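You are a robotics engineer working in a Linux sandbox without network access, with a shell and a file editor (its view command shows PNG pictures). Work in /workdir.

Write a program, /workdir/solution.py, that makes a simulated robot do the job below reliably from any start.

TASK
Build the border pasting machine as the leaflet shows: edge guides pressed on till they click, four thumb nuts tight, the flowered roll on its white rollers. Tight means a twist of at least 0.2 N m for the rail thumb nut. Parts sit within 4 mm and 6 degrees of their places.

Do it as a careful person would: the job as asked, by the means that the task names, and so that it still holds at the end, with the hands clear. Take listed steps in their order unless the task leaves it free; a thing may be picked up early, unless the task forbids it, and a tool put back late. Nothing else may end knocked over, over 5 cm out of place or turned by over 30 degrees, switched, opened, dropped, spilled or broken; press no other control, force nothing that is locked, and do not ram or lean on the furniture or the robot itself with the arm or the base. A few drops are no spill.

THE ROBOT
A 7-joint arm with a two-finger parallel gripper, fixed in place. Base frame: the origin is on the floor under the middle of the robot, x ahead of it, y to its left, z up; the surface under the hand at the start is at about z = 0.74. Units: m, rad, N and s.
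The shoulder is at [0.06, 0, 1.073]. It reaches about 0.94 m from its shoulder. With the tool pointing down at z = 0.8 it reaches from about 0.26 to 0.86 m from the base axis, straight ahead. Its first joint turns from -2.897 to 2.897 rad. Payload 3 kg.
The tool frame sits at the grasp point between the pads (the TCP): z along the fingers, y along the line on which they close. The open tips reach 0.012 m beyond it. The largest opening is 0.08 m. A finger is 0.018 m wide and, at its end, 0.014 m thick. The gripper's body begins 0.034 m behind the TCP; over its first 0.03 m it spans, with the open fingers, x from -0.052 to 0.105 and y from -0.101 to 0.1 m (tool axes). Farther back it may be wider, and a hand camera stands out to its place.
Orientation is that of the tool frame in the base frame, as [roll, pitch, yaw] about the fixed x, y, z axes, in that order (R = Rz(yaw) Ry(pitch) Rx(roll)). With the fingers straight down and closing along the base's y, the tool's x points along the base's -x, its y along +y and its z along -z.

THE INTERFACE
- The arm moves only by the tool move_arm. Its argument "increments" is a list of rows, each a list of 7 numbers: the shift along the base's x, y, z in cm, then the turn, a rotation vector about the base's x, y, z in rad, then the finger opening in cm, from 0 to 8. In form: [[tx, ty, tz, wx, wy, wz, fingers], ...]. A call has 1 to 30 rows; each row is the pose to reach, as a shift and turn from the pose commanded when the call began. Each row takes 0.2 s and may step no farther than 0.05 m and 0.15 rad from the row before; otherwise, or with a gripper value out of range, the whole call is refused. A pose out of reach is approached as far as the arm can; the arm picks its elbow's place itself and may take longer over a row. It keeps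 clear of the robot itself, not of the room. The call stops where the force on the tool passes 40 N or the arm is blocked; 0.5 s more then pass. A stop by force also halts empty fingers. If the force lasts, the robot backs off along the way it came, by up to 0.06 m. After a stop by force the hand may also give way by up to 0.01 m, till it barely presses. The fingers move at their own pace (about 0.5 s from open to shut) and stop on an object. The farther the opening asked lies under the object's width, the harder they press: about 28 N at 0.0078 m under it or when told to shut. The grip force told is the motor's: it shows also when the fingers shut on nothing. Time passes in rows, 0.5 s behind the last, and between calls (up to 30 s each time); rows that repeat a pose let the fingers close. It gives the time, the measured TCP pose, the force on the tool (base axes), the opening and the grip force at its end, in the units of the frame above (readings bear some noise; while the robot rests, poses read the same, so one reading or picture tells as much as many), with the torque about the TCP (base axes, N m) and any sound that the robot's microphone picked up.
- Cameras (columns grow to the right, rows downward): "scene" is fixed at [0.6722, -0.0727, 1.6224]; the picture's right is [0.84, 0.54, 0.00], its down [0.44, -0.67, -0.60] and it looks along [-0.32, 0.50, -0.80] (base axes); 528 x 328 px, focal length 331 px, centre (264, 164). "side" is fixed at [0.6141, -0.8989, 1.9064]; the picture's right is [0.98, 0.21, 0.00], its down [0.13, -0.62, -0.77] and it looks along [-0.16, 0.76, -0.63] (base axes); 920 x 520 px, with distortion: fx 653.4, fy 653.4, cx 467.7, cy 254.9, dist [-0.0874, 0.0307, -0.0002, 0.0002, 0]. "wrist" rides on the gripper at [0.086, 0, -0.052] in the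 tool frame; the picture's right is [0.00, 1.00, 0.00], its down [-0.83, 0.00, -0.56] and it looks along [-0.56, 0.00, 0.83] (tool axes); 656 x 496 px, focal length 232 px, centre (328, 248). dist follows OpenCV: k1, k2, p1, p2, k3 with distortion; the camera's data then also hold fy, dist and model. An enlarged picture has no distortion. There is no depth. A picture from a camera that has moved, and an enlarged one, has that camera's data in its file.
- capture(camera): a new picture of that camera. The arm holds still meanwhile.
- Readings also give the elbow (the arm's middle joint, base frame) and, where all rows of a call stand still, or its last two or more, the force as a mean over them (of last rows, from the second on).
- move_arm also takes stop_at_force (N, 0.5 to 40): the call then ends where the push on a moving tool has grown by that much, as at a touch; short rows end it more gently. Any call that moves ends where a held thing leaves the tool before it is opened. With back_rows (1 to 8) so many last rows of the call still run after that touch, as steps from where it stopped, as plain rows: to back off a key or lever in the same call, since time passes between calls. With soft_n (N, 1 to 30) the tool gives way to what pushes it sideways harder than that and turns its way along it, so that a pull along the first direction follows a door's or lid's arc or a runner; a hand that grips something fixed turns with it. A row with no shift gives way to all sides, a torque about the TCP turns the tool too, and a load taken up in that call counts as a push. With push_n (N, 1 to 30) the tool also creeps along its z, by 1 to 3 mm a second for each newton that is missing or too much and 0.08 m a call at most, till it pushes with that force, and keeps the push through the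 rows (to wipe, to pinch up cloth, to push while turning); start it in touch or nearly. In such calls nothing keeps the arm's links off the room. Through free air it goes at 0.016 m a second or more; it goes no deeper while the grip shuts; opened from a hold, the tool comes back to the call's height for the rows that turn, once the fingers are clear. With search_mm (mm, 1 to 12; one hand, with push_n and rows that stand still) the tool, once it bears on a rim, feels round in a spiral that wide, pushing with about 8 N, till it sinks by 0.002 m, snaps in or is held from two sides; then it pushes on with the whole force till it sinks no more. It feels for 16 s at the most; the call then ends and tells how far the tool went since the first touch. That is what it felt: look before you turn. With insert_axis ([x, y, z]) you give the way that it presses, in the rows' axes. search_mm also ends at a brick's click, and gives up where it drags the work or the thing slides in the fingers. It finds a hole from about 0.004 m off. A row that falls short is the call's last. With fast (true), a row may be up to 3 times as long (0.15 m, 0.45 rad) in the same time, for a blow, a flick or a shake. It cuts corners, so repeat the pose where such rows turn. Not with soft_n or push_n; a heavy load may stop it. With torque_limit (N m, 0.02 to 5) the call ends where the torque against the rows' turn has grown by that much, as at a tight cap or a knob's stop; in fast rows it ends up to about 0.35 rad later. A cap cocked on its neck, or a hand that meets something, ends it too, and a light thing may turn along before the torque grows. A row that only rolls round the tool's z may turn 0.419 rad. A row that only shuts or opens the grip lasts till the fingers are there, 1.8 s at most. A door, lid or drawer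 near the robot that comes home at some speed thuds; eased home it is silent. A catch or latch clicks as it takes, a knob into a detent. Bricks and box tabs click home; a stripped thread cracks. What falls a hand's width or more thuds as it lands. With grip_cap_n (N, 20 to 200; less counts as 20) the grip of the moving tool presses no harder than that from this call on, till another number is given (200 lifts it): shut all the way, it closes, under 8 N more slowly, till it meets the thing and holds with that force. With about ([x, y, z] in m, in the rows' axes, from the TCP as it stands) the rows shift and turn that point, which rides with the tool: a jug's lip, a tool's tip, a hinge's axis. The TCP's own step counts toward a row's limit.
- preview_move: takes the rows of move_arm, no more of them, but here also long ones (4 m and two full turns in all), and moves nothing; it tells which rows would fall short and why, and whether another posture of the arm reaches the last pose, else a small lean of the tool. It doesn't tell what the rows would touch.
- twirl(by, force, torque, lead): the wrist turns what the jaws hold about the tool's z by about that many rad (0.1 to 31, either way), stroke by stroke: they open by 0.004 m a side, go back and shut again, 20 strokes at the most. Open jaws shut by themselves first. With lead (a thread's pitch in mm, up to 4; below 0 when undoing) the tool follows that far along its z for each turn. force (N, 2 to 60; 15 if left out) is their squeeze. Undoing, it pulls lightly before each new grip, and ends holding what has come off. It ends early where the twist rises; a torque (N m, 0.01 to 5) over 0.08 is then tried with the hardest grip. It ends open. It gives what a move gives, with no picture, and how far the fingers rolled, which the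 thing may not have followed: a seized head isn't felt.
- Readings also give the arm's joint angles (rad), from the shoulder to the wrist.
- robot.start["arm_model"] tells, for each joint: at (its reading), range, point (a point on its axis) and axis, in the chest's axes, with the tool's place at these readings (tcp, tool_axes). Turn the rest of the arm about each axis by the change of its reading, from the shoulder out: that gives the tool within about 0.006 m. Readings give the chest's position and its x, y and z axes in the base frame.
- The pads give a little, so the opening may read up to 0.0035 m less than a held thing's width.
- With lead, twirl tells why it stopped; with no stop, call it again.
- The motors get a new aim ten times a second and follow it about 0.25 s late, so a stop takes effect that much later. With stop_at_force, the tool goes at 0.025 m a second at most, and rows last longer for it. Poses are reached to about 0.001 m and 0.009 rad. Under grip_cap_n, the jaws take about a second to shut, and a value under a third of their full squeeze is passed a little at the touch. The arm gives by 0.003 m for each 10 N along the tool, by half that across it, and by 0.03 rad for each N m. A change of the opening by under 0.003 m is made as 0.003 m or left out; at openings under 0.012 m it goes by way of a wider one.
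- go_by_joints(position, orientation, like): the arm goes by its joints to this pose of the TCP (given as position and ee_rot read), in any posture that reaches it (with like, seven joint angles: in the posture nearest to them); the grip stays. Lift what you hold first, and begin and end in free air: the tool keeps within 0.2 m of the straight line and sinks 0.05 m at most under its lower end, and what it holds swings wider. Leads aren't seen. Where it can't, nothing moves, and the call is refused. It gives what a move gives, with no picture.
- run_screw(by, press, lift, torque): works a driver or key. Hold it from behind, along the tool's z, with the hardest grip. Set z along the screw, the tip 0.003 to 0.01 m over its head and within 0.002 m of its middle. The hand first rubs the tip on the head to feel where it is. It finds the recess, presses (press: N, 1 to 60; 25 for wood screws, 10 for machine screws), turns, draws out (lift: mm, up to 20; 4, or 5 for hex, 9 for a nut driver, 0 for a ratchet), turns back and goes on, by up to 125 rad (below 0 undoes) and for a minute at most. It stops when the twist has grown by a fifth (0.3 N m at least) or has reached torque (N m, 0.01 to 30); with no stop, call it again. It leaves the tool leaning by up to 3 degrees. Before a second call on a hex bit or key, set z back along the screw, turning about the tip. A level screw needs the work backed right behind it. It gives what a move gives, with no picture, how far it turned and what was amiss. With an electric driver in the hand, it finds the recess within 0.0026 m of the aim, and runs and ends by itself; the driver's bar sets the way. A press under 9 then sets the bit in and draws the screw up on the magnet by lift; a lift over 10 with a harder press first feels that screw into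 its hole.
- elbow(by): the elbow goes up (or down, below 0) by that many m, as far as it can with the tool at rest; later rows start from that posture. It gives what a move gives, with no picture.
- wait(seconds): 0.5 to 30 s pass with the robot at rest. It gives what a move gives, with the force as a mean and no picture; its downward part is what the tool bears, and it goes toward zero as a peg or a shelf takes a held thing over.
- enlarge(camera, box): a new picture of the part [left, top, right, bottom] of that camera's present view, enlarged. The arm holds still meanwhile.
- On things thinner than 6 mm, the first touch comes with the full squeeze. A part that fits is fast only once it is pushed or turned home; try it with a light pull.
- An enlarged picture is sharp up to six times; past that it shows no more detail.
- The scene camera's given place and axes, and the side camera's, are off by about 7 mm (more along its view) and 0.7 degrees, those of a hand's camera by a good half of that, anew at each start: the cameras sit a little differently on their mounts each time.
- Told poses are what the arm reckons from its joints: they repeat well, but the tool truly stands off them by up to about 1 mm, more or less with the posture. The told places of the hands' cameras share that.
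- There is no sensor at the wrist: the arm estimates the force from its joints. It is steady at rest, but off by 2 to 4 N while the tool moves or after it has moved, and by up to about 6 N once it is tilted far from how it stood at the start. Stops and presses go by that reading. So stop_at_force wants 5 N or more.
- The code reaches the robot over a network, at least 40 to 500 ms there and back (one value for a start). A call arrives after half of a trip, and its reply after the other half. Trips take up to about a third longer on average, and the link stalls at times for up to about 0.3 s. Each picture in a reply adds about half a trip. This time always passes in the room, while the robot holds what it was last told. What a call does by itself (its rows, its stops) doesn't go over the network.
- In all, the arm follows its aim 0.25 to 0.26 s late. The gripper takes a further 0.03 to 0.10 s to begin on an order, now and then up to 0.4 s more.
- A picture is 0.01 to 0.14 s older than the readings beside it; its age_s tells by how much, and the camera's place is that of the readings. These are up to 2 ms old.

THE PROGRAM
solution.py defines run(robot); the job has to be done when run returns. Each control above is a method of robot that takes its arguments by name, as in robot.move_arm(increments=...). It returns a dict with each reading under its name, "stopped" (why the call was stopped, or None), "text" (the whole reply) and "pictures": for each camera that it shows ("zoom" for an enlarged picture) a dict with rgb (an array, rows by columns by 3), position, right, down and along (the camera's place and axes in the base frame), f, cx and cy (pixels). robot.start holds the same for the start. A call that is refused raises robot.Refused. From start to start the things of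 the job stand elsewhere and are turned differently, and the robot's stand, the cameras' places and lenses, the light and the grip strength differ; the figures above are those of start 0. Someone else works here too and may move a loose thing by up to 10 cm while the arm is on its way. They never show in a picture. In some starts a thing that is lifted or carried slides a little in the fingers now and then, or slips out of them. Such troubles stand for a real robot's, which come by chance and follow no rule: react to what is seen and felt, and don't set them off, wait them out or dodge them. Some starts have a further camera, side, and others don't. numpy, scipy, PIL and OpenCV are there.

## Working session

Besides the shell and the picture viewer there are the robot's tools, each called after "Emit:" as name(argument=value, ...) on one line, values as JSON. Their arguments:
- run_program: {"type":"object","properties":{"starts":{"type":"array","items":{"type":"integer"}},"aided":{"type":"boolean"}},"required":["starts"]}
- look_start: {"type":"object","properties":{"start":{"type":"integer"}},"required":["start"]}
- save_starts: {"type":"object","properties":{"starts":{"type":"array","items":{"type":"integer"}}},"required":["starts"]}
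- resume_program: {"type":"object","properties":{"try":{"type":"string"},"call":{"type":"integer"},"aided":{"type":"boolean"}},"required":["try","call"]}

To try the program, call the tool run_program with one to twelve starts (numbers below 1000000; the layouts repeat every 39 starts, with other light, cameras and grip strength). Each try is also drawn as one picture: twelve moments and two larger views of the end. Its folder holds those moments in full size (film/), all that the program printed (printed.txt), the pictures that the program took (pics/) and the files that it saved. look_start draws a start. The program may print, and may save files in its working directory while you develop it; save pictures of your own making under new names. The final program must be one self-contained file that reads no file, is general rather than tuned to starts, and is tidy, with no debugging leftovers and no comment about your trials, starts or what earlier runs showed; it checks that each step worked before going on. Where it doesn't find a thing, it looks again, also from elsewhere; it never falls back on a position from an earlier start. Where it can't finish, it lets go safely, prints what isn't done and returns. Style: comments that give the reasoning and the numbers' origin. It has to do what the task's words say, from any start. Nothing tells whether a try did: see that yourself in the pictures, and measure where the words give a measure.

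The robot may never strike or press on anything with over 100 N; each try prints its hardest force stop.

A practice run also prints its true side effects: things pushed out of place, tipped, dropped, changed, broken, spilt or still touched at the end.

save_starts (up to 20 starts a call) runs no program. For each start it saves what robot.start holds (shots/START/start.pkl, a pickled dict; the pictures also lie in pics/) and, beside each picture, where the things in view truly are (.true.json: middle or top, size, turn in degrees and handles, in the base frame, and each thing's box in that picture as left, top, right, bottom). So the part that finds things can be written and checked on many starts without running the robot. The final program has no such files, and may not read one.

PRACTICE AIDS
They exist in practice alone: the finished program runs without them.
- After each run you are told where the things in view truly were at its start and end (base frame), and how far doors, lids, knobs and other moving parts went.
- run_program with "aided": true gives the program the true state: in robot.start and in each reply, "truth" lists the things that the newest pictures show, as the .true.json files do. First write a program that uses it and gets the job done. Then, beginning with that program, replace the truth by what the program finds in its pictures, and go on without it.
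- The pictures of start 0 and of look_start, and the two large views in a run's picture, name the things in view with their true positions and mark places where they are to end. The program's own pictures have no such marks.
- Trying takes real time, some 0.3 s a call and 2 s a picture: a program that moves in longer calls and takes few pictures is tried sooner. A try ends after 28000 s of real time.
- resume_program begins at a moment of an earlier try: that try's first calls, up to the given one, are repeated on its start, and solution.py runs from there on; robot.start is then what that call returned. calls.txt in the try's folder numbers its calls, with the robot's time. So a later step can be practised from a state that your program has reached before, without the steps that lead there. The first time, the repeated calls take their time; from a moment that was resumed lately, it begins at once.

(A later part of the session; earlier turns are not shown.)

```bash
cd /workdir && cat src/28* src/30*
```

```text
# ---------------------------------------------------------------- kinds of parts

TIP = 12.0                          # the fingers' reach beyond the TCP
DOWN = np.diag([1.0, -1.0, -1.0])   # the tool pointing down, its camera toward +x
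ON_SIDE = spin(Y * np.pi / 2)       # lays a part's z along x
ON_BACK = spin(X * np.pi / 2)       # lays a part's z along y


def turns_about(axis, degrees):
    return [pose(spin(axis * angle * DEG)) for angle in degrees]


def combined(first, second):
    return [a @ b for a in first for b in second]


def level(z, rot=None):
    return pose(rot, z * Z)


END_FOR_END = turns_about(Z, (0, 180))
EITHER_WAY_UP = combined(END_FOR_END, turns_about(X, (0, 180)))
ROLLING = combined(END_FOR_END, turns_about(X, range(-30, 31, 5)))
SPINNING = turns_about(Z, range(0, 360, 10))
ANY_AXIS = [pose(spin(Z * 2.4 * k) @ spin(Y * np.arccos(1 - k / 20))) for k in range(41)]  # 32 deg apart


class Grip:
    """The tool's pose in a part's axes, the width between the pads, and how second-rate it is.
    `comings` are the poses from which the closing fingers bring the part into this grip."""

    def __init__(self, tool, width, cost):
        self.tool, self.width, self.cost, self.comings = tool, width, cost, tool[None]

    def or_turned(self, axis, degrees, about):
        """The fingers square a part that lies askew by these angles about a point."""
        self.comings = pose(None, about) @ np.array(turns_about(axis, degrees)) @ pose(None, -about) @ self.tool
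        return self


def pinches(places, width, depths, leans=(0, 8, -8, 16, -16, 25, -25), about=np.eye(4)):
    """Grips from above that close along y, then turned by `about`; the first place and depth are
    the best. A depth is how far the tips reach past the place, a lean lowers the camera's side."""
    grips = []
    for (i, place), (j, depth), lean in itertools.product(enumerate(places), enumerate(depths), leans):
        rot = spin(Y * lean * DEG) @ DOWN
        grips.append(Grip(about @ pose(rot, place + (depth - TIP) * rot[:, 2]), width,
                          0.7 * i + j + abs(lean - leans[0]) / 10))
    return grips


class Halt:
    """A way to set a part down halfway. It is let go in one of the (cost, pose) stances over a
    place and falls into its `rest`. The places are in the frame's axes; with none, any spot will do."""

    def __init__(self, rest, stances, places=()):
        self.rest, self.stances, self.places = rest, stances, places


def on_the_flat(shape, rot=np.eye(3), leans=(0,)):
    """Set down on a level spot, leaning by angles from which it rights itself."""
    corners = np.vstack([corners for corners, _ in shape.solids])
    stances = [(lean / 4, level(-(corners @ tilted[2]).min(), tilted))
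               for lean in leans for tilted in [spin(Y * lean * DEG) @ rot]]
    return Halt(stances[0][1], stances)


def in_a_wide_slot():
    """The hand can't turn a flat wiper right up: its body would be in the bench. But a wide slot
    takes the wiper's edge at a slant, 5 deep, and stands it up when it is let go."""
    stances = [(lean / 4, pose(tilted, (0, 1.5, WALL_TOP - 5) + 13 * tilted[:, 2]))
               for lean in (20, 25, 30, 35, 40) for tilted in [spin(X * lean * DEG)]]
    places = [flat(x, 0, 0, yaw * DEG) for x, width, bottom in SLOTS if width > 5 and bottom > 40 for yaw in (90, -90)]
    return Halt(level(WALL_TOP - 10), stances, places)


class Kind:
    """`sights` pairs the patterns by which a part is found with its poses over a pattern's place.
    `twins` are the turns that leave it as it was, and `axis` is the one about which it is round.
    It is built in with one of its `grips`; `turning_grips` bring it to its `halts`, of which the
    first is the nearest to its seat. `guesses` are the turns to try when it is looked at closely.
    Where its neighbours keep the fingers up, it may be let go in its slots, `drops` over its seat."""

    def __init__(self, name, count, shape, colour, sights, twins, grips, axis=None,
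                 turning_grips=(), halts=None, guesses=(np.eye(4),), drops=(0,)):
        self.name, self.count, self.shape, self.colour, self.sights = name, count, shape, colour, sights
        self.twins, self.axis, self.guesses = np.array(twins), axis, guesses
        self.grips, self.turning_grips, self.halts = grips, list(turning_grips), halts or [on_the_flat(shape)]
        self.seatings = [(0.4 * drop, level(drop)) for drop in drops]
        self.skin = shape.skin(4.0)
        self.half = np.abs(self.skin).max(0)

    def squared(self, where):
        """The pose of a round part, spun so that its y is level."""
        if self.axis is None:
            return where
        axis = where[:3, :3] @ self.axis
        level = np.cross(Z, axis)
        if np.linalg.norm(level) < 0.02:
            return where
        turn = np.arctan2(np.cross(where[:3, 1], level) @ axis, where[:3, 1] @ level)
        return where @ pose(spin(self.axis * turn))


def oblong(colour, inner, outer, z):
    return Pattern(colour, patch((-inner[0], inner[0]), (-inner[1], inner[1]), z, 3), border(*outer, z))


def rings(radii, z):
    return np.vstack([radius * Shape.spokes(Z, 24) + z * Z for radius in radii])


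def banded(z):
    """The roll's pale middle between its two dark bands; its axis lies at this height."""
    def arcs(xs):
        return [(x, y, z + up) for x in xs for y, up in [(0, 24), (-7, 24), (7, 24), (-14, 20), (14, 20)]]
    return Pattern('white', np.array(arcs(range(-32, 33, 4))),
                   np.vstack([arcs([-39, -38, 38, 39] * 3), border(58, 42, z)]))


def along(*stations):
    return [station * X for station in stations]


def askew(places, width):
    """Grips across a round part's z, at all angles to it."""
    return [grip for lean in range(-120, 121, 10) if lean for grip in pinches(places, width, (6, 3.5, 1.5), (lean,))]


def by_the_ends(width):
    """Grips along a round part's z, also with the fingers' edges alone."""
    return pinches(along(0, 4, -4, 8, -8), width, (5, 2.5, 0.5, -1.5), (0,), pose(ON_BACK))


PASTE = Kind('paste roller', 1, roller_shape(21.9, 56, 63), 'red',
             [(oblong('red', (52, 17), (68, 31), 36), [level(36), level(26)])],
             ROLLING, pinches(along(0, 15, -15), 43.8, (12, 9, 6)), X)
PRESS = Kind('press roller', 1, roller_shape(10, 63), 'black',
             [(oblong('black', (59, 6), (70, 17), 22), [level(24), level(14)])],
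             ROLLING, pinches(along(0, 15, -15), 20, (8, 6, 4.5)), X, drops=(0, 2, 4, 6))
IDLER = Kind('white roller', 2, roller_shape(8, 63), 'white',
             [(oblong('white', (59, 4), (82, 15), 21), [level(22), level(12)])],
             ROLLING, pinches(along(0, 15, -15), 16, (8, 6, 4.5)), X, drops=(0, 2, 4, 6))
ROLL = Kind('flowered roll', 1, roll_shape(), 'white',
            [(banded(33), [level(33)]), (banded(25), [level(25)])],
            ROLLING, pinches(along(0, 10, -10), 50, (12, 9, 6)), X)
RAIL = Kind('rail', 2, rail_shape(), 'white',
            [(oblong('white', (124, 4), (136, 14), 23), [level(20), level(10)])],
            EITHER_WAY_UP, pinches(along(28, 36, 45), 16, (3, 2), (0, 8, -8, 16)))
TROUGH = Kind('trough', 1, trough_shape(), 'white',
              [(oblong('white', (56, 44), (75, 63), 24), [level(20), level(14)])],
              END_FOR_END, pinches([(x, y, 12.5) for x in (10, 22, 0, 34) for y in (49.5, -49.5)], 3, (13, 10)))
WIPER = Kind('wiper', 1, wiper_shape(), 'yellow',
             [(oblong('yellow', (74, 1), (92, 14), 25), [level(24), level(15)]),
              (oblong('yellow', (74, 10), (88, 20), 11), [level(9, ON_BACK)])],
             EITHER_WAY_UP, [grip.or_turned(X, range(-30, 31, 10), 9 * Z)
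                             for grip in pinches([13 * Z + x * X for x in (0, 15, -15, 30, -30)], 3.8, (12, 9, 6.5))],
             turning_grips=pinches(along(0, 15, -15, 30, -30, 45, -45, 58, -58), 26, (5, 3.5, 2, 0.5),
                                   (0, 4, -4, 10, -10), pose(ON_BACK)),
             halts=[in_a_wide_slot(), on_the_flat(wiper_shape(), ON_BACK)],
             guesses=turns_about(X, range(0, 180, 30)), drops=(0, 2, 4, 6))
GUIDE = Kind('edge guide', 2, guide_shape(), 'blue',
             [(oblong('blue', (10, 4), (21, 15), 13), [level(13, ON_SIDE)])],
             SPINNING, pinches([14 * Z], 15, (16, 13), (0,)), Z, askew([4 * Z, 0 * Z, 10 * Z, -10 * Z], 15) + by_the_ends(28),
             [on_the_flat(guide_shape(), leans=(0, 5, 10, 15)),  # it topples at 28 degrees
              on_the_flat(guide_shape(), ON_SIDE)], ANY_AXIS)
NUT = Kind('thumb nut', 4, nut_shape(), 'brass',
           [(Pattern('brass', rings((6, 8, 10), 16), rings((19, 22), 16), period=0), [level(13)])],
           SPINNING, pinches([2 * Z], 25.5, (7, 5), (0,)), Z, askew([2 * Z], 25.5) + by_the_ends(14),
           [on_the_flat(nut_shape(), leans=(0, 5, 10, 15, 20)),  # it stays aslant from 38 degrees
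            on_the_flat(nut_shape(), ON_SIDE, (0, -5, -10))], ANY_AXIS)
KINDS = [TROUGH, RAIL, IDLER, PASTE, PRESS, ROLL, WIPER, GUIDE, NUT]  # look-alikes: the larger first

# Where parts lie on their boards, which tells how the boards lie: kind, x, y and heading.
HOMES = [(ROLLER_BOARD, [(kind, x, -56, np.pi / 2)
                         for kind, (x, _) in zip((PASTE, PRESS, IDLER, IDLER), CRADLES)]),
         (RAIL_BOARD, [(RAIL, 0, -66.6, 0), (RAIL, 0, -23.4, 0)])]

# The leaflet's steps: each part's pose in the frame's axes. Rollers lie in their slots on axles of
# radius 4; the roll, of radius 25, lies on the white rollers, of radius 8 and 42 apart.
ACROSS = np.pi / 2
STEPS = [(TROUGH, flat(52, 0, FLOOR + 12.5, ACROSS)),
         (PASTE, flat(SLOTS[3][0], 0, SLOTS[3][2] + 4, ACROSS)),
         (WIPER, flat(SLOTS[4][0], 0, SLOTS[4][2] + 13, ACROSS)),
         (PRESS, flat(SLOTS[2][0], 0, SLOTS[2][2] + 4, ACROSS)),
         *((IDLER, flat(x, 0, bottom + 4, ACROSS)) for x, _, bottom in (SLOTS[1], SLOTS[0])),
         *((GUIDE, flat(BAR_X, y, BAR_TOP + 14, 0)) for y in (-PEG_Y, PEG_Y)),
         *((RAIL, flat(0, y, WALL_TOP + 4, 0)) for y in (-STUD_Y, STUD_Y)),
         *((NUT, flat(x, y, WALL_TOP + 8 + 7, 0)) for x in (-STUD_X, STUD_X) for y in (-STUD_Y, STUD_Y)),
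         (ROLL, flat(-67, 0, SLOTS[0][2] + 4 + np.sqrt(33 ** 2 - 21 ** 2), ACROSS))]


# ---------------------------------------------------------------- the hand and the arm
# The hand's outline was measured in pictures of it; it agrees with the sizes that are given.


def fingers_shape(opening):
    shape = Shape()
    levels = [(9, 14.5, TIP), (9, 14.5, -6), (10.5, 25.5, -24), (10.5, 25.5, -34)]  # x, thickness, z
    for side, part in itertools.product((-1, 1), (levels[:2], levels[1:])):
        shape.solid([(x * k, side * (opening / 2 + y), z)
                     for x, thickness, z in part for k in (-1, 1) for y in (0, thickness)])
    return shape


def slab(outline, half):
    return [(x, y, -behind) for x, behind in outline for y in (-half, half)]


PALM = Shape().solid(slab([(-17, 34), (17, 34), (28, 95), (28, 110), (-28, 110), (-28, 95)], 101))
FITTINGS = (Shape().solid(slab([(96, 50), (110, 70), (90, 83), (76, 63)], 12))   # camera
            .solid(slab([(28, 90), (80, 68), (84, 78), (32, 100)], 8))           # its stalk
            .block((-52, -20), (-18, 18), (-82, -45))                            # plug
            .turned([(48, -260), (48, -110)]))                                   # wrist
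BODY_SKIN = np.vstack([PALM.skin(7.0), FITTINGS.skin(7.0)])
FINGER_SKIN = fingers_shape(20.0).skin(3.0)


@functools.cache
def hand_skin(opening):
    """Points on the hand, and the room that each must keep: the fingertips are placed to about a
    millimetre, while the body, which is known less well, swings with each error of angle."""
    fingers = FINGER_SKIN + np.outer(np.sign(FINGER_SKIN[:, 1]) * (opening - 20) / 2, Y)
    return (np.vstack([fingers, BODY_SKIN]),
            np.r_[np.where(fingers[:, 2] > -10, 1.0, 1.5), np.full(len(BODY_SKIN), 4.0)])


def tilt_and_yaw(tool):
    """The tool's lean from straight down (a rotation vector) and its camera side's heading."""
    lean = swing(-Z, tool[:3, 2])
    return Rotation.from_matrix(lean).as_rotvec(), heading(lean.T @ tool[:3, 0])


def leaning(tilt, yaw, at):
    return pose(spin(tilt) @ spin(Z * yaw) @ DOWN, at)


class Arm:
    """The robot's last readings, its reach and its moves."""

    def __init__(self, robot):
        self.robot, self.heard = robot, []
        self.note(robot.start)
        self.aim, self.opening = self.tool, 80.0  # what was commanded last; rows count from it
        model = robot.start['arm_model']
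        chest = pose(np.array(robot.start['chest axes']).T, np.array(robot.start['chest position']) * 1000)
        self.points = apply(chest, np.array(model['point']) * 1000)
        self.axes = unit(np.array(model['axis']) @ chest[:3, :3].T)
        self.zero, self.zero_tool = self.joints, self.tool
        self.limits = np.array(model['range']).T + [[0.1], [-0.1]]
        self.limits[0, 3] = 0.62  # short of the stretched elbow, where the arm can't be steered
        self.crosses = np.cross(np.eye(3), self.axes[:, None])

    def note(self, reply):
        self.tool = pose(Rotation.from_euler('xyz', reply['ee_rot']).as_matrix(),
                         np.array(reply['position']) * 1000)
        self.width = reply['gripper_width'] * 1000
        self.force = np.array(reply['contact_force'])
        self.joints = np.array(reply['joint angles'])
        self.stopped, self.text = reply['stopped'], reply['text']
        self.heard += [line for line in self.text.splitlines() if line.startswith('heard')]
        return reply

    def azimuth(self, point):
        return heading(point - self.points[0])

    def chain(self, joints):
        """The joints' points and axes, and the tool's pose."""
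        turns = (joints - self.zero)[:, None, None]
        turns = np.eye(3) + np.sin(turns) * self.crosses + (1 - np.cos(turns)) * self.crosses @ self.crosses
        moved, points, axes = np.eye(4), [], []
        for point, axis, turn in zip(self.points, self.axes, turns):
            points.append(apply(moved, point))
            axes.append(moved[:3, :3] @ axis)
            moved = moved @ pose(turn, point - turn @ point)
        return np.array(points), np.array(axes), moved @ self.zero_tool

    def posture(self, tool):
        """Joint angles for a pose with the elbow straight up, or None where it is out of reach."""
        azimuth = self.azimuth(tool[:3, 3] - 200 * tool[:3, 2])
        joints = np.array([azimuth, 0.4, 0, 1.7, 0, 1.0, wrap(azimuth - tilt_and_yaw(tool)[1] + np.pi)])
        scale, used = np.r_[1, 1, 1, 300, 300, 300], [0, 1, 3, 4, 5, 6]
        for _ in range(20):
            points, axes, reached = self.chain(joints)
            miss = difference(tool, reached) * scale
            if np.linalg.norm(miss) < 0.5:
                low, high = self.limits
                joints[6] = wrap(joints[6] - (low[6] + high[6]) / 2) + (low[6] + high[6]) / 2
                return joints if np.all((joints > low) & (joints < high)) else None
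            slope = (np.c_[np.cross(axes, reached[:3, 3] - points), axes] * scale)[used]
            step = np.linalg.solve(slope @ slope.T + 100 * np.eye(6), slope @ miss)
            joints[used] += step / max(1, np.abs(step).max() / 0.5)
        return None

    def forearm(self, joints):
        """Middles of balls of 85 mm radius that hold the forearm and the wrist."""
        points = self.chain(joints)[0]
        return points[3] + np.outer(np.linspace(0.2, 1, 5), points[4] - points[3])

    def sweep(self, start, end, stride=30.0):
        """Poses from one to another, turning the way round that the last joint allows."""
        (tilt_a, yaw_a), (tilt_b, yaw_b) = tilt_and_yaw(start), tilt_and_yaw(end)
        joints = self.posture(end)
        turn = wrap(self.azimuth(end[:3, 3]) - self.azimuth(start[:3, 3])) - (joints[6] - self.joints[6])
        turn += wrap(yaw_b - yaw_a - turn)
        shift = end[:3, 3] - start[:3, 3]
        count = int(max(np.linalg.norm(shift) / stride, np.linalg.norm([*(tilt_b - tilt_a), turn]) / 0.1)) + 1
        return [leaning(tilt_a + k * (tilt_b - tilt_a), yaw_a + k * turn, start[:3, 3] + k * shift)
                for k in np.linspace(0, 1, count + 1)]

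    def follow(self, way, stride=30.0, **options):
        """Go through poses, `stride` mm a row at most. Tells whether the arm got through."""
        rows = []
        for a, b in zip([self.aim, *way], way):
            step = difference(b, a)
            count = int(max(np.linalg.norm(step[:3]) / stride, np.linalg.norm(step[3:]) / 0.11)) + 1
            rows += [nudged(a, step * (k + 1) / count) for k in range(count)]
        while rows:
            # A turn is given from the call's start, so a call keeps well under a half turn.
            now = list(itertools.takewhile(lambda row: np.linalg.norm(difference(row, self.aim)[3:]) < 2.3, rows[:30]))
            if not self.send(now, **options):
                return False
            rows = rows[len(now):]
        return True

    def send(self, rows, **options):
        steps = [difference(row, self.aim) for row in rows]
        self.note(self.robot.move_arm(increments=[
            [float(v) for v in (*step[:3] / 10, *step[3:], self.opening / 10)] for step in steps], **options))
        through = not self.stopped and np.linalg.norm(difference(rows[-1], self.tool)[:3]) < 10
        self.aim = rows[-1] if through and 'push_n' not in options else self.tool
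        return through

    def rest(self):
        """Let the free arm come to rest. Its joints stick, so that it stands off the commanded
        pose by up to 0.7 mm either way; only a larger gap shows that the aim is off."""
        self.note(self.robot.wait(seconds=0.5))
        gap, sticking = difference(self.tool, self.aim), np.repeat([0.7, 0.004], 3)
        self.aim = nudged(self.aim, gap - 0.8 * np.clip(gap, -sticking, sticking))

    def set_opening(self, opening):
        self.opening = float(np.clip(opening, 0, 80))
        self.send([self.aim] * 3)
```

```bash
cd /workdir && cat src/35* src/40* src/45*
```

```text
# ---------------------------------------------------------------- the hand's camera

def pads_shape():
    """The edges of the black pads that the camera sees with the fingers wide open."""
    shape = Shape(0.5)
    for k in (-1, 1):
        shape.line((9.1, 49.55 * k, -4.5), (9.1, 49.55 * k, 8.5), X, 0.01 * k * Y - X)
        shape.line((8.3, 43 * k, 10.15), (8.3, 48.5 * k, 10.15), X, 0.01 * Z - X)
        shape.line((9.1, 43 * k, -5.65), (9.1, 48 * k, -5.65), X, -Z)
        shape.line((-9, 43 * k, -5.5), (-9, 48 * k, -5.5), -Z, Z - 0.01 * X)
    return shape


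class Camera:
    """Takes the pictures, and learns how the camera truly sits on the hand and how it tints."""

    def __init__(self, arm):
        self.arm = arm
        self.lens = View(arm.robot.start['pictures']['wrist'])
        self.seat = inv(arm.tool) @ self.lens.told
        self.mount, self.balance = np.eye(4), np.ones(3)

    def picture(self, points):
        """A picture from where the hand is, enlarged as far as it still holds these points."""
        lens = self.lens
        self.arm.rest()
        lens.camera = self.arm.tool @ self.seat @ self.mount
        pixels = np.clip(lens.project(points), 0, lens.size)
        size = lens.size * np.clip((np.ptp(pixels, axis=0) / lens.size).max(), 1 / 6, 1)
        corner = np.clip((pixels.min(0) + pixels.max(0) - size) / 2, 0, lens.size - size)
        reply = self.arm.robot.enlarge(camera='wrist', box=[int(v) for v in (*corner, *(corner + size))])
        view = View(reply['pictures']['zoom'], self.balance)
        # The place told with a picture drifts against the arm's readings as the hand turns.
        view.told, view.camera = self.arm.tool @ self.seat, lens.camera
        view.screens = [(fingers_shape(self.arm.width), self.arm.tool), (PALM, self.arm.tool)]
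        return view

    def viewpoint(self, target, distance, side, slant):
        """The tool's pose that sees a target from a heading, `slant` off the vertical. The target
        lies 22 degrees off the tool's z, in the middle of what the fingers leave free."""
        rot = spin(Z * side) @ spin(Y * (slant - 22 * DEG)) @ DOWN
        eye = target + distance * (np.sin(slant) * toward(side) + np.cos(slant) * Z)
        return pose(rot, eye - rot @ self.seat[:3, 3])

    def learn_tint(self, views, points):
        """Balance the colours on points of which most lie on the bare bench."""
        rgb = np.vstack([view.sample(view.rgb, view.project(points[view.shows(points)])[None])[0]
                         for view in views if view.shows(points).any()]) + 1
        ratios = rgb / rgb[:, 1:2] / (BENCH_RGB / BENCH_RGB[1])
        gain = 1 / np.median(ratios[np.all(np.abs(ratios - 1) < 0.2, axis=1)], axis=0)
        self.balance = self.balance * gain
        for view in views:
            view.tint(gain)

    def learn_mount(self, views, frame, pads_view, tool):
        """Find the mount with which the pads lie on the tool and views of the frame from all
        sides agree; gives the frame's pose. The pads fix the camera's place, the frame its turn."""
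        def samples(shape, colour, where, view, **beliefs):
            seen, quality = fit(shape, colour, where, [view], 10, **beliefs)
            seen, quality = fit(shape, colour, seen, [view], 3, **beliefs)
            edges = Edges(view, shape, colour, seen, 1, ())
            return [(view, apply(inv(seen), edges.world), edges)] if quality > 0.4 else []

        def offsets(found, where, mount):
            for view, points, edges in found:
                view.camera = view.told @ mount
                off = ((view.project(apply(where, points)) - edges.pixels) * edges.across).sum(1)
                yield off / np.median(edges.scale) / np.sqrt(len(off))

        def misses(guess):
            mount, where = nudged(np.eye(4), guess[:6]), nudged(frame, guess[6:])
            # Each in its expected error: the mount's given one, the arm's own in a view of the
            # frame, that of the pads' edges, and that of a frame standing flat on the bench.
            return np.r_[guess[:6] / np.repeat([4, 0.008], 3), np.hstack([*offsets(sides, where, mount)]) / 0.2,
                         np.hstack([[], *offsets(pads, tool, mount)]) / 0.01,
                         where[2, 3] - BENCH, where[:2, 2] / 0.002]

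        pads_view.screens = []
        pads = samples(pads_shape(), 'black', tool, pads_view, shift=6, turn=1e-3)
        sides = [found for view in views for found in samples(FRAME, 'green', frame, view)]
        if len(sides) < 2:
            raise Trouble('the frame could not be measured')
        guess = least_squares(misses, np.zeros(12), x_scale=np.tile(np.repeat([1, 0.002], 3), 2)).x
        self.mount = nudged(np.eye(4), guess[:6])
        return nudged(frame, guess[6:])


# ---------------------------------------------------------------- the bench and ways over it

UPRIGHT = {'shift': (30, 30, 0.5), 'turn': (0.002, 0.002, 1)}  # beliefs for what stands flat
TALLEST = 270.0  # the leaflet's height


def corners_round(middle, half, yaw=0.0):
    return middle + np.array(list(itertools.product(*((-h, h) for h in half)))) @ spin(Z * yaw).T


def gaps(points, things, most=20.0):
    """How far each point is from the nearest of these (shape, pose), up to `most`."""
    found = np.full(len(points), float(most))
    for shape, where in things:
        found = np.minimum(found, shape.distance((points - where[:3, 3]) @ where[:3, :3], most))
    return found


def room(tool, opening, things, most=20.0, every=1):
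    """How much more room the hand has at a pose than it must keep."""
    points, margins = (values[::every] for values in hand_skin(round(opening)))
    return (gaps(apply(tool, points), things, most + margins.max()) - margins).min()


def around(point, radius, things):
    return [thing for thing in things if gaps(point[None], [thing], radius)[0] < radius]


class Part:
    def __init__(self, kind, where, score=0.0):
        self.kind, self.pose, self.score = kind, where, score
        self.held = None  # the grip that the hand has on it
        self.seat = None  # its pose in the frame's axes, once it is built in

    def covers(self, point):
        """Whether a point lies in, over or under the part."""
        plumb = apply(inv(self.pose), point + np.outer(np.arange(-30, 31, 3), Z))
        return np.all(np.abs(plumb) < self.kind.half + 3, axis=1).any()


class Bench:
    """What stands where, and how the hand gets about between it."""

    def __init__(self, robot):
        self.arm = Arm(robot)
        self.camera = Camera(self.arm)
        self.frame = self.top = None
        self.fixtures = [(BENCH_SLAB, flat(0, 0, TALLEST, 0))]  # till it is known what stands there
        self.boards, self.parts = {}, []
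        self.load = None  # the part in the hand

    def place_of(self, part):
        if part is self.load:
            return self.arm.tool @ inv(part.held.tool)
        return part.pose if part.seat is None else self.frame @ part.seat

    def things(self, but=None):
        found = [*self.fixtures, *self.boards.items(),
                 *((part.kind.shape, self.place_of(part)) for part in self.parts if part not in (but, self.load))]
        return found if self.frame is None else [*found, (FRAME, self.frame)]

    def reachable(self, tool):
        joints = self.arm.posture(tool)
        return joints is not None and gaps(self.arm.forearm(joints), self.fixtures, 90).min() > 85

    def in_sight(self, tool, target, things):
        sight = np.linspace(target, apply(tool, self.camera.seat[:3, 3]), 60)[3:]
        return gaps(sight, things, 5).min() > 1

    def clear(self, tool, things, margin):
        """Whether the hand and its load pass everything by a margin."""
        load = self.load
        if load and gaps(apply(tool @ inv(load.held.tool), load.kind.skin), things, margin).min() < margin:
            return False
        return room(tool, self.arm.width + 2 if load else self.arm.opening, things, margin) >= margin

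    def travel(self, goal):
        """Go up, across and down, no higher than it takes to pass everything by 12 mm."""
        arm, things = self.arm, self.things()
        if abs(arm.joints[2]) > 1:  # many turns of the wrist let the elbow sink to one side
            arm.note(arm.robot.elbow(by=0.3))
        start = arm.aim
        for height in min(start[2, 3], goal[2, 3]) + np.array([0, 20, 40, 65, 95, 130, 180, 240, 310]):
            ends = [shifted(end, Z * max(0, height - end[2, 3])) for end in (start, goal)]
            if arm.posture(ends[1]) is None:
                continue
            way = arm.sweep(*ends, stride=25)
            if all(self.clear(tool, things, 12) for tool in way):
                # A repeated pose keeps the arm, which lags, from cutting a corner.
                if not arm.follow([way[0], *way, way[-1], goal, goal], stride=40 if self.load is None else 26):
                    raise Trouble(f'the arm was held up on its way ({arm.stopped})')
                return
        raise Trouble('no clear way was found')

    def picture(self, points):
        view = self.camera.picture(points)
        if self.load:
            view.screens.append((self.load.kind.shape, self.place_of(self.load)))
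        return view

    def view(self, target, distances, half, turns=(0,), slants=(15, 25, 35, 45), but=None):
        """A picture of the box round a target, from the first viewpoint that is free and from which
        nothing `but` one part hides it. Turns and slants are in degrees; the turns count from the
        side that faces the robot."""
        facing = self.arm.azimuth(target) + np.pi
        for distance, turn, slant in itertools.product(distances, turns, slants):
            tool = self.camera.viewpoint(target, distance, facing + turn * DEG, slant * DEG)
            if (self.clear(tool, self.things(), 15) and self.reachable(tool)
                    and (but is None or self.in_sight(tool, target, self.things(but)))):
                self.travel(tool)
                return self.picture(corners_round(target, half, facing))
        return None

    def overview(self, x, y):
        return self.view(np.array([x, y, BENCH]), [430], (230, 290, 0))

    def close_views(self, part, margin=10):
        """Pictures of a part from two sides, the nearer side first. A long part is seen from
        either side of its length, since its edges tell nothing of its height otherwise."""
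        where, size = self.place_of(part), np.linalg.norm(part.kind.half)
        middle, length = where[:3, 3], 0
        if size > 30:
            length = wrap(2 * (heading(where[:3, 0]) - self.arm.azimuth(middle))) / 2 / DEG
        sides = sorted(length + np.array([(-40, -75, -110, -140, -10), (40, 75, 110, 140, 10)]),
                       key=lambda turns: abs(turns[0] * DEG + self.arm.joints[6]))
        distances, half = np.array([140, 190, 270]) + size, (size + margin, size + margin, 0)
        views = [self.view(middle, distances, half, turns, (35, 22, 45, 8), part) for turns in sides]
        return [view for view in views if view]


# ---------------------------------------------------------------- finding the parts

SEEN = 0.58  # a right fit has a quality of 0.7 and more, a wrong one 0.5 and less
FRAME_SEEN = 0.45  # the frame's edges are green on green, and parts hide many of them


def nearest(views, point, count):
    showing = [view for view in views if view.shows(point, 10)]
    return sorted(showing, key=lambda view: np.linalg.norm(view.eye - point))[:count]


def best_fit(shape, colour, guesses, views, reach, **options):
    return max((fit(shape, colour, guess, views, reach, **options) for guess in guesses),
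               key=lambda found: found[1], default=(None, 0.0))


def centred(views, colour, point, radius):
    """The point at which the rays to the middle of the colour round a point meet."""
    for _ in range(5):
        normal, push = 0.02 * np.eye(3), 0.02 * point
        for view in views:
            disc = view.project(point) + rings(np.linspace(0.2, 1, 6), 0)[:, :2] * radius * view.f / view.depth(point)
            weights = view.sample(view.likeness(colour), disc[None])[0] * np.linalg.norm(disc - disc.mean(0), axis=1)
            ray = view.ray(np.average(disc, axis=0, weights=weights + 1e-3))
            across = np.eye(3) - np.outer(ray, ray)
            normal, push = normal + across, push + across @ view.eye
        point = np.linalg.solve(normal, push)
    return point


def recognise(kind, where, views, others):
    """The pose of a part that lies about there, from close views, and the fit's quality."""
    guesses = [where @ turn for turn in kind.guesses]
    if kind.half.max() < 20:
        middle = centred(views, kind.colour, where[:3, 3], 1.3 * kind.half.max())
        guesses += [pose(guess[:3, :3], middle) for guess in guesses]
    else:  # far pictures tell a height least well
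        guesses += [shifted(guess, up * Z) for guess in guesses for up in (-7, 7)]
    where, _ = best_fit(kind.shape, kind.colour, guesses, views, 6, shift=8, turn=0.5, others=others)
    return fit(kind.shape, kind.colour, where, views, 2, others=others)


def blobs(mask, least):
    """The connected areas of a mask that have at least so many cells."""
    labels, count = ndimage.label(mask)
    return [labels == k for k in range(1, count + 1) if (labels == k).sum() >= least]


def bench_top(views, middle):
    """The rectangle that holds all of the bench's paint: its pose and half sides."""
    grid = level_grid(middle, (900, 900), 5)
    paint = ndimage.binary_opening(mosaic(views, 'bench', grid, BENCH) > 0.5, iterations=2)
    centre, sides, degrees = cv2.minAreaRect(np.float32(grid[np.any(blobs(paint, 300), axis=0)]))
    return flat(*centre, BENCH, degrees * DEG), np.array(sides) / 2


def heaps(views, area, half):
    """Mounds over pale areas that are larger than any part. The heap of cloth is 115 high, and its
    sides rise by 1.5 in 1."""
    grid = level_grid(area, half, 4)
    pale = ndimage.binary_closing(mosaic(views, 'cloth', grid, BENCH + 10) > 0.4, iterations=2)
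    for blob in blobs(ndimage.binary_opening(pale, np.ones((7, 7))), 1500):
        height = np.minimum(1.5 * 4 * ndimage.distance_transform_edt(np.pad(blob, 1))[1:-1, 1:-1], 115)
        rims = [(cv2.approxPolyDP(cv2.convexHull(np.float32(grid[blob & (height >= z)])), 4, True), z)
                for z in (0, 0.9 * height.max())]
        yield Shape().solid([(x, y, BENCH + z) for rim, z in rims for x, y in rim[:, 0]])


def sightings(kind, views, area, half, known, others):
    """Parts of a kind that the views show where no known part lies, the likeliest first."""
    places = [(score, place, rests) for pattern, rests in kind.sights
              for score, place in pattern.search(views, area, half, 0.3)]
    found = []
    for score, place, rests in sorted(places, key=lambda sighting: -sighting[0]):
        guesses = [place @ rest for rest in rests]
        middle = guesses[0][:3, 3]
        if len(found) < kind.count + 3 and not any(part.covers(middle) for part in known + found):
            where, quality = best_fit(kind.shape, kind.colour, guesses, nearest(views, middle, 4), 7,
                                      shift=5, turn=0.1, others=others)
            found.append(Part(kind, where, score + quality))
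    return sorted(found, key=lambda part: -part.score)


def board_guesses(homes, parts):
    return [flat(*part.pose[:2, 3], BENCH, heading(part.pose[:3, 0])) @ turn @ inv(flat(x, y, 0, yaw))
            for kind, x, y, yaw in homes for part in parts if part.kind is kind for turn in END_FOR_END]


class Survey(Bench):
    """Finds the frame, the parts and what else stands on the bench."""

    def find_frame(self):
        """Its place to a centimetre or two. The scene camera tells where to look first."""
        shoulder, ahead = self.arm.points[0], self.arm.azimuth(self.arm.tool[:3, 3])
        scene = View(self.arm.robot.start['pictures']['scene'])
        places = [where[:3, 3] for _, where in FRAME_PATTERN.search([scene], pose(None, shoulder), (850, 850), 0.4)]
        for place in places[:2] + [shoulder + 550 * toward(ahead + turn * DEG) for turn in (0, 40, -40, 80, -80)]:
            view = self.overview(*place[:2])
            for _, where in FRAME_PATTERN.search([view], pose(None, place), (250, 250), 0.5) if view else ():
                return where, view
        raise Trouble('the frame was not found')

    def overviews(self, middle, aside=0.0):
        """Overlapping pictures of the bench to both sides of a point."""
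        places = [(-110, y, 0) for y in (130, 380)] + [(130, y, 0) for y in (380, 130, -130, -380)]
        places += [(-110, y, 0) for y in (-380, -130)]
        places = apply(flat(*middle, self.arm.azimuth(middle)), np.array(places) + aside)
        return [view for view in (self.overview(x, y) for x, y, _ in places) if view]

    def stand_frame(self, guess, views):
        """The frame looks much the same from both ends; its slots tell which is which."""
        where = FRAME_PATTERN.search(views, guess, (60, 60), -1)[0][1]
        views = nearest(views, where[:3, 3], 3)
        ends = [fit(FRAME, 'green', where @ turn, views, 14, **UPRIGHT)[0] for turn in END_FOR_END]
        self.frame, _ = best_fit(FRAME, 'green', ends, views, 6, **UPRIGHT)

    def calibrate(self, views):
        """Learn the camera's mount from the frame, seen from four sides, and from the pads."""
        middle = apply(self.frame, (0, 0, 45))
        close = [self.view(middle, [250], (150, 150, 40), [turn], (slant, 30, 45))
                 for turn, slant in [(-90, 42), (0, 5), (90, 42), (180, 15)]]
        close = [view for view in close if view]
        self.overview(*(middle - 200 * toward(self.arm.azimuth(middle)))[:2])  # the bench behind the pads
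        pads = self.camera.picture(apply(self.arm.tool, corners_round(np.zeros(3), (12, 58, 14))))
        self.frame = self.camera.learn_mount(close + views[:1], self.frame, pads, self.arm.tool)
        for view in views + close:
            view.camera = view.told @ self.camera.mount
        return close

    def take_stock(self):
        guess, view = self.find_frame()
        views = [view, *self.overviews(guess[:3, 3])]
        self.camera.learn_tint(views, apply(guess, np.vstack([border(150, 105, 0), border(180, 135, 0)])))
        self.stand_frame(guess, views)
        self.fixtures = [(BENCH_SLAB, np.eye(4))]
        for _, where in LEAFLET_PATTERN.search(views, self.frame, (600, 600), 0.35)[:1]:
            self.fixtures.append((LEAFLET, fit(LEAFLET, 'white', where, views, 20, **UPRIGHT)[0]))
        views += self.calibrate(views)
        for view in views:
            view.uncovered(self.things()[1:])
        self.top = bench_top(views, self.frame)
        self.list_parts(views)

    def look_round(self, aside=0.0):
        """Find the frame and all loose things anew."""
        views = self.overviews(self.frame[:3, 3], aside)
        self.follow_frame(views)
        screens = [thing for thing in self.things() if thing[0] in (LEAFLET, FRAME)]
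        for view in views:
            view.uncovered(screens)
        self.list_parts(views)

    def follow_frame(self, views):
        """Find the frame where it may have been moved to; it isn't turned end for end by that."""
        places = [where for _, where in FRAME_PATTERN.search(views, self.frame, (140, 140), 0)[:2]]
        guesses = [where @ turn for where in places for turn in END_FOR_END
                   if (where @ turn)[:3, 0] @ self.frame[:3, 0] > 0]
        found = [fit(FRAME, 'green', guess, nearest(views, guess[:3, 3], 3), 14, **UPRIGHT)[0] for guess in guesses]
        where, quality = best_fit(FRAME, 'green', [self.frame, *found], nearest(views, self.frame[:3, 3], 4), 5, **UPRIGHT)
        if quality > FRAME_SEEN:
            self.frame = where

    def missing(self, kind):
        return kind.count - sum(part.kind is kind for part in self.parts)

    def list_parts(self, views):
        self.parts = [part for part in self.parts if part.seat is not None]
        self.fixtures = [thing for thing in self.fixtures if thing[0] in (BENCH_SLAB, LEAFLET)]
        screens, spares = [*self.fixtures[1:], (FRAME, self.frame)], []
        self.fixtures += [(heap, np.eye(4)) for heap in heaps(views, *self.top)]
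        for kind in filter(self.missing, KINDS):
            loose = [part for part in self.parts if part.seat is None]
            found, wanted = sightings(kind, views, self.top[0], self.top[1] + 10, loose, screens), self.missing(kind)
            self.parts += found[:wanted]
            spares += found[wanted:]
        loose = [part for part in self.parts if part.seat is None]
        for board, homes in HOMES:
            guesses = board_guesses(homes, loose) + [self.boards[known] for known in self.boards if known is board]
            others = [thing for thing in self.things()[1:] if thing[0] not in self.boards]
            where, quality = best_fit(board, 'tan', guesses, views, 8, others=others, **UPRIGHT)
            if quality > 0.4:
                self.boards[board] = where
        for part in sorted(loose, key=lambda part: self.arm.azimuth(part.pose[:3, 3])):
            self.confirm(part)
        self.admit(spares)

    def admit(self, sighted):
        """Take in those of the sighted parts that are still missing and stand a close look."""
        for part in sighted:
            if self.missing(part.kind) and not self.doubles(part, part.pose):
                self.parts.append(part)
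                self.confirm(part)

    def doubles(self, part, where):
        """Whether another part of the same kind is known to lie there."""
        return any(other is not part and other.kind is part.kind
                   and np.linalg.norm(self.place_of(other)[:3, 3] - where[:3, 3]) < 9 for other in self.parts)

    def confirm(self, part):
        """Measure a loose part from close by, or strike it off where it isn't there."""
        kind, views = part.kind, self.close_views(part)
        others = around(part.pose[:3, 3], 200, self.things(part)[1:])
        where, quality = recognise(kind, part.pose, views, others) if views else (part.pose, 0)
        solid = [thing for thing in self.fixtures if thing[0] in (BENCH_SLAB, LEAFLET)]
        if quality > SEEN and gaps(apply(where, kind.skin), solid).min() > -3 and not self.doubles(part, where):
            part.pose = kind.squared(where)
        else:
            self.parts.remove(part)
```

```bash
cd /workdir && cat src/50* src/60*
```

```text
# ---------------------------------------------------------------- choosing grips

HOVER = 28.0  # the fingers come and go along their length, from this far
HAND_CORNERS = np.vstack([corners for shape in (PALM, FITTINGS) for corners, _ in shape.solids])


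def slant_costs(tools):
    """A cost for the lean of each of these tool poses: infinite where the hand's body would be
    in the bench or the fingers lie flatter than 18 degrees."""
    lean = np.arccos(np.clip(-tools[..., 2, 2], -1, 1))
    lowest = (tools[..., 2, :3] @ HAND_CORNERS.T).min(-1) + tools[..., 2, 3]
    return np.where((lean < 72 * DEG) & (lowest > BENCH + 4), lean / (10 * DEG), np.inf)


def comings(part, grip):
    return (part.pose @ part.kind.twins[:, None] @ grip.comings).reshape(-1, 4, 4)


class Hold:
    """A pose of the hand at a part, with the opening at which the fingers come or go."""

    def __init__(self, cost, tool, opening):
        self.cost, self.tool, self.opening = cost, tool, opening


class Move:
    """A part is taken in a grip and set down in a stance over a place."""

    def __init__(self, cost, grip, pick, put, place, stance):
        self.cost, self.grip, self.pick, self.put, self.place, self.stance = cost, grip, pick, put, place, stance
        self.halt = None  # stays None where the place is the part's seat


class Planner(Survey):
    """Chooses grips that are free and in reach where a part lies and where it is to go."""

    daring = 0.0  # by how much the hand may cut into the room that it keeps as a rule

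    def wrist_cost(self, tool):
        """How far the last joint is from the middle of its range, as a share of a half turn."""
        turn = self.arm.azimuth(tool[:3, 3]) - tilt_and_yaw(tool)[1] + np.pi
        return abs(wrap(turn - self.arm.limits[:, 6].mean())) / np.pi

    def hold(self, kind, where, tool, width, plays, things):
        """The hand on a part at `where`, with the best of these plays beside each finger. Its cost
        tells how cramped it is there. None where it can't be."""
        both = [*things, (kind.shape, where)]
        openings = np.clip(width + 2 * np.array(plays), 13, 80)  # under 12 the fingers first open wider
        if room(tool, openings[-1], things, 0, every=9) < -self.daring or not self.reachable(tool):  # the quick tests
            return None
        free, opening = max((room(tool, opening, both, 3), opening) for opening in openings)
        for back in (0.3, 0.6, 1.0):
            if free > -self.daring:
                free = min(free, room(tool @ pose(None, -back * HOVER * Z), opening, both, 3))
        above = tool @ pose(None, -HOVER * Z)
        if free <= -self.daring or not self.reachable(above) or not self.reachable(shifted(above, 40 * Z)):
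            return None
        hidden = not self.in_sight(above, tool[:3, 3], things)
        return Hold(0.7 * max(0, 3 - free) + 1.5 * hidden + self.wrist_cost(tool) ** 2, tool, opening)

    def best_pick(self, part, grip, things):
        if grip is part.held:
            return Hold(0, self.arm.tool, self.arm.opening)
        tools = comings(part, grip)
        costs, best = slant_costs(tools), None
        bounds = costs + [self.wrist_cost(tool) ** 2 if cost < np.inf else 0 for tool, cost in zip(tools, costs)]
        for i in np.argsort(bounds):
            if bounds[i] >= (best.cost - 0.1 if best else np.inf):
                break
            pick = self.hold(part.kind, part.pose, tools[i], grip.width, (6, 4, 2.5), things)
            if pick and (best is None or costs[i] + pick.cost < best.cost):
                best = Hold(costs[i] + pick.cost, pick.tool, pick.opening)
        return best

    def moves(self, part, grips, stances, places):
        """Moves that set a part down at one of the (cost, pose) places, in one of the (cost, pose)
        stances over it; the better ones first."""
        kind, things = part.kind, self.things(part)
        near = around(part.pose[:3, 3], 300, things)
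        highest = max((place for _, place in places), key=lambda place: place[2, 3])
        options, picks, found = [], {}, []
        for grip in grips:
            least = 0 if grip is part.held else grip.cost + slant_costs(comings(part, grip)).min()
            for cost, stance in stances:
                costs = cost + slant_costs(highest @ stance @ kind.twins @ grip.tool)
                options += [(least + more, more, grip, stance @ twin)
                            for more, twin in zip(costs, kind.twins) if least + more < np.inf]
        options.sort(key=lambda option: option[0])
        tried = 0
        for bound, more, grip, stance in options:
            found.sort(key=lambda move: move.cost)
            while found and (found[0].cost <= bound + 0.1 or len(found) > 40):
                yield found.pop(0)
            if grip not in picks:
                picks[grip] = self.best_pick(part, grip, near)
            if picks[grip] is None or tried > 4000:  # that many take half a minute
                continue
            for cost, place in sorted(places, key=lambda p: p[0] + self.wrist_cost(p[1] @ stance @ grip.tool)):
                tried += 1
                put = self.hold(kind, place @ stance, place @ stance @ grip.tool, grip.width, (4, 2.5), things)
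                if put:
                    cost += grip.cost + picks[grip].cost + more + put.cost
                    found.append(Move(cost, grip, picks[grip], put, place, stance))
                    break
        yield from sorted(found, key=lambda move: move.cost)

    def open_spots(self, part):
        """(cost, pose) on the bench and the boards where there is most room to set a part down."""
        things, boards, (area, half) = self.things(part), self.boards.items(), self.top
        footing = rings((0, 0.6 * part.kind.half.max(), part.kind.half.max() + 12), 0)
        spots = []
        for x, y in level_grid(area, half - 70, 25).reshape(-1, 2):
            raised = gaps(footing + (x, y, BENCH + BOARD_TOP / 2), boards, 1) < 0
            spot = np.array([x, y, BENCH + BOARD_TOP * raised[0]])
            reach = np.linalg.norm((spot - self.arm.points[0])[:2])
            if 380 < reach < 720 and raised.all() == raised.any() and gaps(spot + footing + 6 * Z, things).min() > 5:
                crowded = (gaps(spot + rings((30, 50, 75, 100), 15), things) < 6).mean()
                spots.append((6 * crowded + abs(reach - 570) / 100 + np.linalg.norm(spot - part.pose[:3, 3]) / 600, spot))
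        chosen = []
        for cost, spot in sorted(spots, key=lambda s: s[0]):
            if len(chosen) < 6 and all(np.linalg.norm(spot - other) > 60 for _, other in chosen):
                chosen.append((cost, spot))
        return [(cost, flat(*spot, yaw * DEG)) for cost, spot in chosen for yaw in range(0, 360, 45)]

    def plan(self, part, seat, depth=None):
        """The next move toward a seat in the frame. A part that can't go there in one grip is
        first set down in the nearest of its halfway stances that it can be brought to."""
        kind, held = part.kind, part.held
        for move in self.moves(part, [held] if held else kind.grips, kind.seatings, [(0, self.frame @ seat)]):
            return move
        for level, halt in enumerate(kind.halts[:depth]):
            for move in itertools.islice(self.halting(part, halt), 6):
                was, part.pose, part.held = part.pose, kind.squared(move.place @ halt.rest), None
                onward = self.plan(part, seat, level)
                part.pose, part.held = was, held
                if onward:
                    return move
        return None

    def halting(self, part, halt):
        """Moves that bring a part to a halt."""
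        places = [(0, self.frame @ place) for place in halt.places] or self.open_spots(part)
        grips = [part.held] if part.held else part.kind.grips + part.kind.turning_grips
        for move in self.moves(part, grips, halt.stances, places) if places else ():
            move.halt = halt
            yield move


# ---------------------------------------------------------------- taking and setting down

TOUCH = 7.0  # N; the force reading itself wanders by up to 4 N while the arm moves
SLIDES = [pose(spin(Y * turn * DEG), (x, 0, z))  # ways in which a thing can slide between flat pads
          for x, z, turn in [*itertools.product((0, -6, 6), (0, -5, 5, 10), (0,)),
                             *itertools.product((0,), (0, 6), (-6, 6, -14, 14, -25, 25))]]


def box_round(shape, where, margin):
    low, high = shape.bounds[:, 0].min(0), shape.bounds[:, 1].max(0)
    return apply(where, corners_round((low + high) / 2, (high - low) / 2 + margin))


class Hands(Planner):
    """Carries out moves. What it is about to touch, it first measures with the hand turned as it
    will be at the touch: the arm's own errors are then the same in both, and cancel."""

    def come_over(self, above, check):
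        """Go to the pose that `above` gives, by way of one that has the camera over the fingers'
        aim, and `check` at each. The two pictures' rays meet at 35 degrees, which tells the depth."""
        views = []
        for aside, back in [(65, 35), (65, 70), (60, 110), (30, 60)]:
            over = above() @ pose(None, (-aside, 0, -back))
            if self.clear(over, self.things(), 13) and self.reachable(over):
                self.travel(over)
                check(views)
                break
        self.travel(above())
        check(views)

    def check_part(self, part, views):
        """Add a picture of a loose part to the views, and measure it in them."""
        kind = part.kind
        views.append(self.picture(box_round(kind.shape, part.pose, 9)))
        others = around(part.pose[:3, 3], 200, self.things(part)[1:])
        where, quality = fit(kind.shape, kind.colour, part.pose, views, 5, shift=2, turn=0.03, others=others, slack=0.15)
        if quality < SEEN:
            raise Mislaid(part, 'is not where it was')
        if len(views) > 1:  # one picture alone can mislead
            part.pose = where

    def check_frame(self, views):
        """Add a picture of the frame to the views, and measure it in them."""
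        views.append(self.picture(box_round(FRAME, self.frame, 6)))
        if not self.fit_frame(views):
            self.follow_frame([view for view in [self.overview(*self.frame[:2, 3])] if view])
            raise Trouble('the frame is not where it was')

    def fit_frame(self, views, slack=0.15):
        others = [(part.kind.shape, self.place_of(part)) for part in self.parts if part is not self.load]
        where, quality = fit(FRAME, 'green', self.frame, views, 6, shift=3, turn=(0.002, 0.002, 0.02),
                             others=around(self.frame[:3, 3], 250, others), slack=slack)
        if quality > FRAME_SEEN:
            self.frame = where
        return quality > FRAME_SEEN

    def check_grip(self):
        """Measure how the load sits in the hand, where it may have slid."""
        part = self.load
        kind, was = part.kind, inv(part.held.tool)
        view = self.camera.picture(box_round(kind.shape, self.place_of(part), 14))
        tool = self.arm.tool
        if not self.holding():
            raise Mislaid(part, 'has slipped out of the fingers')
        beliefs = {'shift': (2, 0.3, 2), 'turn': (0.02, 0.05, 0.02), 'axes': tool[:3, :3], 'slack': 0.01}
        found = [fit(kind.shape, kind.colour, tool @ slide @ was, [view], 4, **beliefs) for slide in SLIDES]
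        where, quality = max(found, key=lambda one: one[1] + 0.03 * (one is found[0]))
        if quality < SEEN:
            raise Mislaid(part, 'is not seen in the hand')
        part.held.tool = inv(where) @ tool

    def holding(self):
        """Whether the fingers are as far apart as their load is wide. The pads give by up to 3.5,
        and on nothing they shut to 0."""
        width = self.load.held.width
        return max(1.2, width - 4.5) < self.arm.width < width + 2.5

    def feel_to(self, tool, stride=1.5, touch=TOUCH):
        """Go straight to a pose so slowly that a touch stops the arm within 2 mm, despite its lag.
        Gives how far it stopped short."""
        way = unit(tool[:3, 3] - self.arm.aim[:3, 3])
        self.arm.follow([tool, tool], stride=stride, stop_at_force=touch)
        return (tool[:3, 3] - self.arm.tool[:3, 3]) @ way

    def fetch(self, part, move):
        arm = self.arm
        on_part = inv(part.pose) @ move.pick.tool
        arm.opening = move.pick.opening
        self.come_over(lambda: part.pose @ on_part @ pose(None, -HOVER * Z), lambda views: self.check_part(part, views))
        tool = part.pose @ on_part
        if room(tool, arm.opening, self.things(part), 0) < -1.5 - self.daring:
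            raise Trouble(f'the {part.kind.name} lies otherwise than was planned for')
        arm.follow([tool @ pose(None, (2 - HOVER) * Z)] * 2)
        short = self.feel_to(tool, 2)
        if arm.stopped:
            if short > 2.5:
                raise Mislaid(part, 'could not be reached by the fingers')
            arm.follow([shifted(arm.tool, 0.6 * Z)] * 2)  # so that the tips don't drag as they close
        part.held, self.load = Grip(move.grip.tool @ inv(tool) @ arm.tool, move.grip.width, 0), part
        arm.set_opening(move.grip.width - 9)  # the full squeeze comes at 7.8 under the width
        if not self.holding():
            self.let_go(move.pick.opening)
            raise Mislaid(part, 'did not come between the fingers')
        self.lift()
        self.check_grip()

    def lift(self):
        """Raise the load straight up till it is clear of everything."""
        things = self.things()
        rises = (shifted(self.arm.aim, rise * Z) for rise in range(15, 120, 5))
        above = next((tool for tool in rises if self.clear(tool, things, 6)), None)
        if above is None or not self.arm.follow([above, above], stride=8):
            raise Mislaid(self.load, 'could not be lifted')

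    def workable(self, goal, move):
        """Whether the hand, as it now holds its load, can set it down at a goal."""
        tool = goal @ self.load.held.tool
        return room(tool, move.put.opening, self.things(), 0) > -1 - self.daring and self.reachable(tool)

    def bring_over(self, part, move):
        """Carry the load to just over its place. Gives the pose that it is to take there."""
        arm, things = self.arm, self.things()
        goal = move.place @ move.stance
        rise = next(rise for rise in range(10, 200, 2) if gaps(apply(goal, part.kind.skin) + rise * Z, things, 8).min() >= 8)
        if move.halt is None or move.halt.places:
            in_frame = inv(self.frame) @ goal
            self.come_over(lambda: shifted(self.frame @ in_frame @ part.held.tool, rise * Z), self.check_frame)
            goal = self.frame @ in_frame
        else:
            self.travel(shifted(goal @ part.held.tool, rise * Z))
        self.check_grip()
        if self.workable(goal, move):
            arm.follow([shifted(goal @ part.held.tool, (rise - 2) * Z)] * 2)
        return goal

    def let_go(self, opening):
        part = self.load
        part.pose, part.held, self.load = self.place_of(part), None, None
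        self.arm.set_opening(opening)

    def back_off(self):
        self.arm.follow([self.arm.aim @ pose(None, -HOVER * Z)] * 2, stride=8)
```

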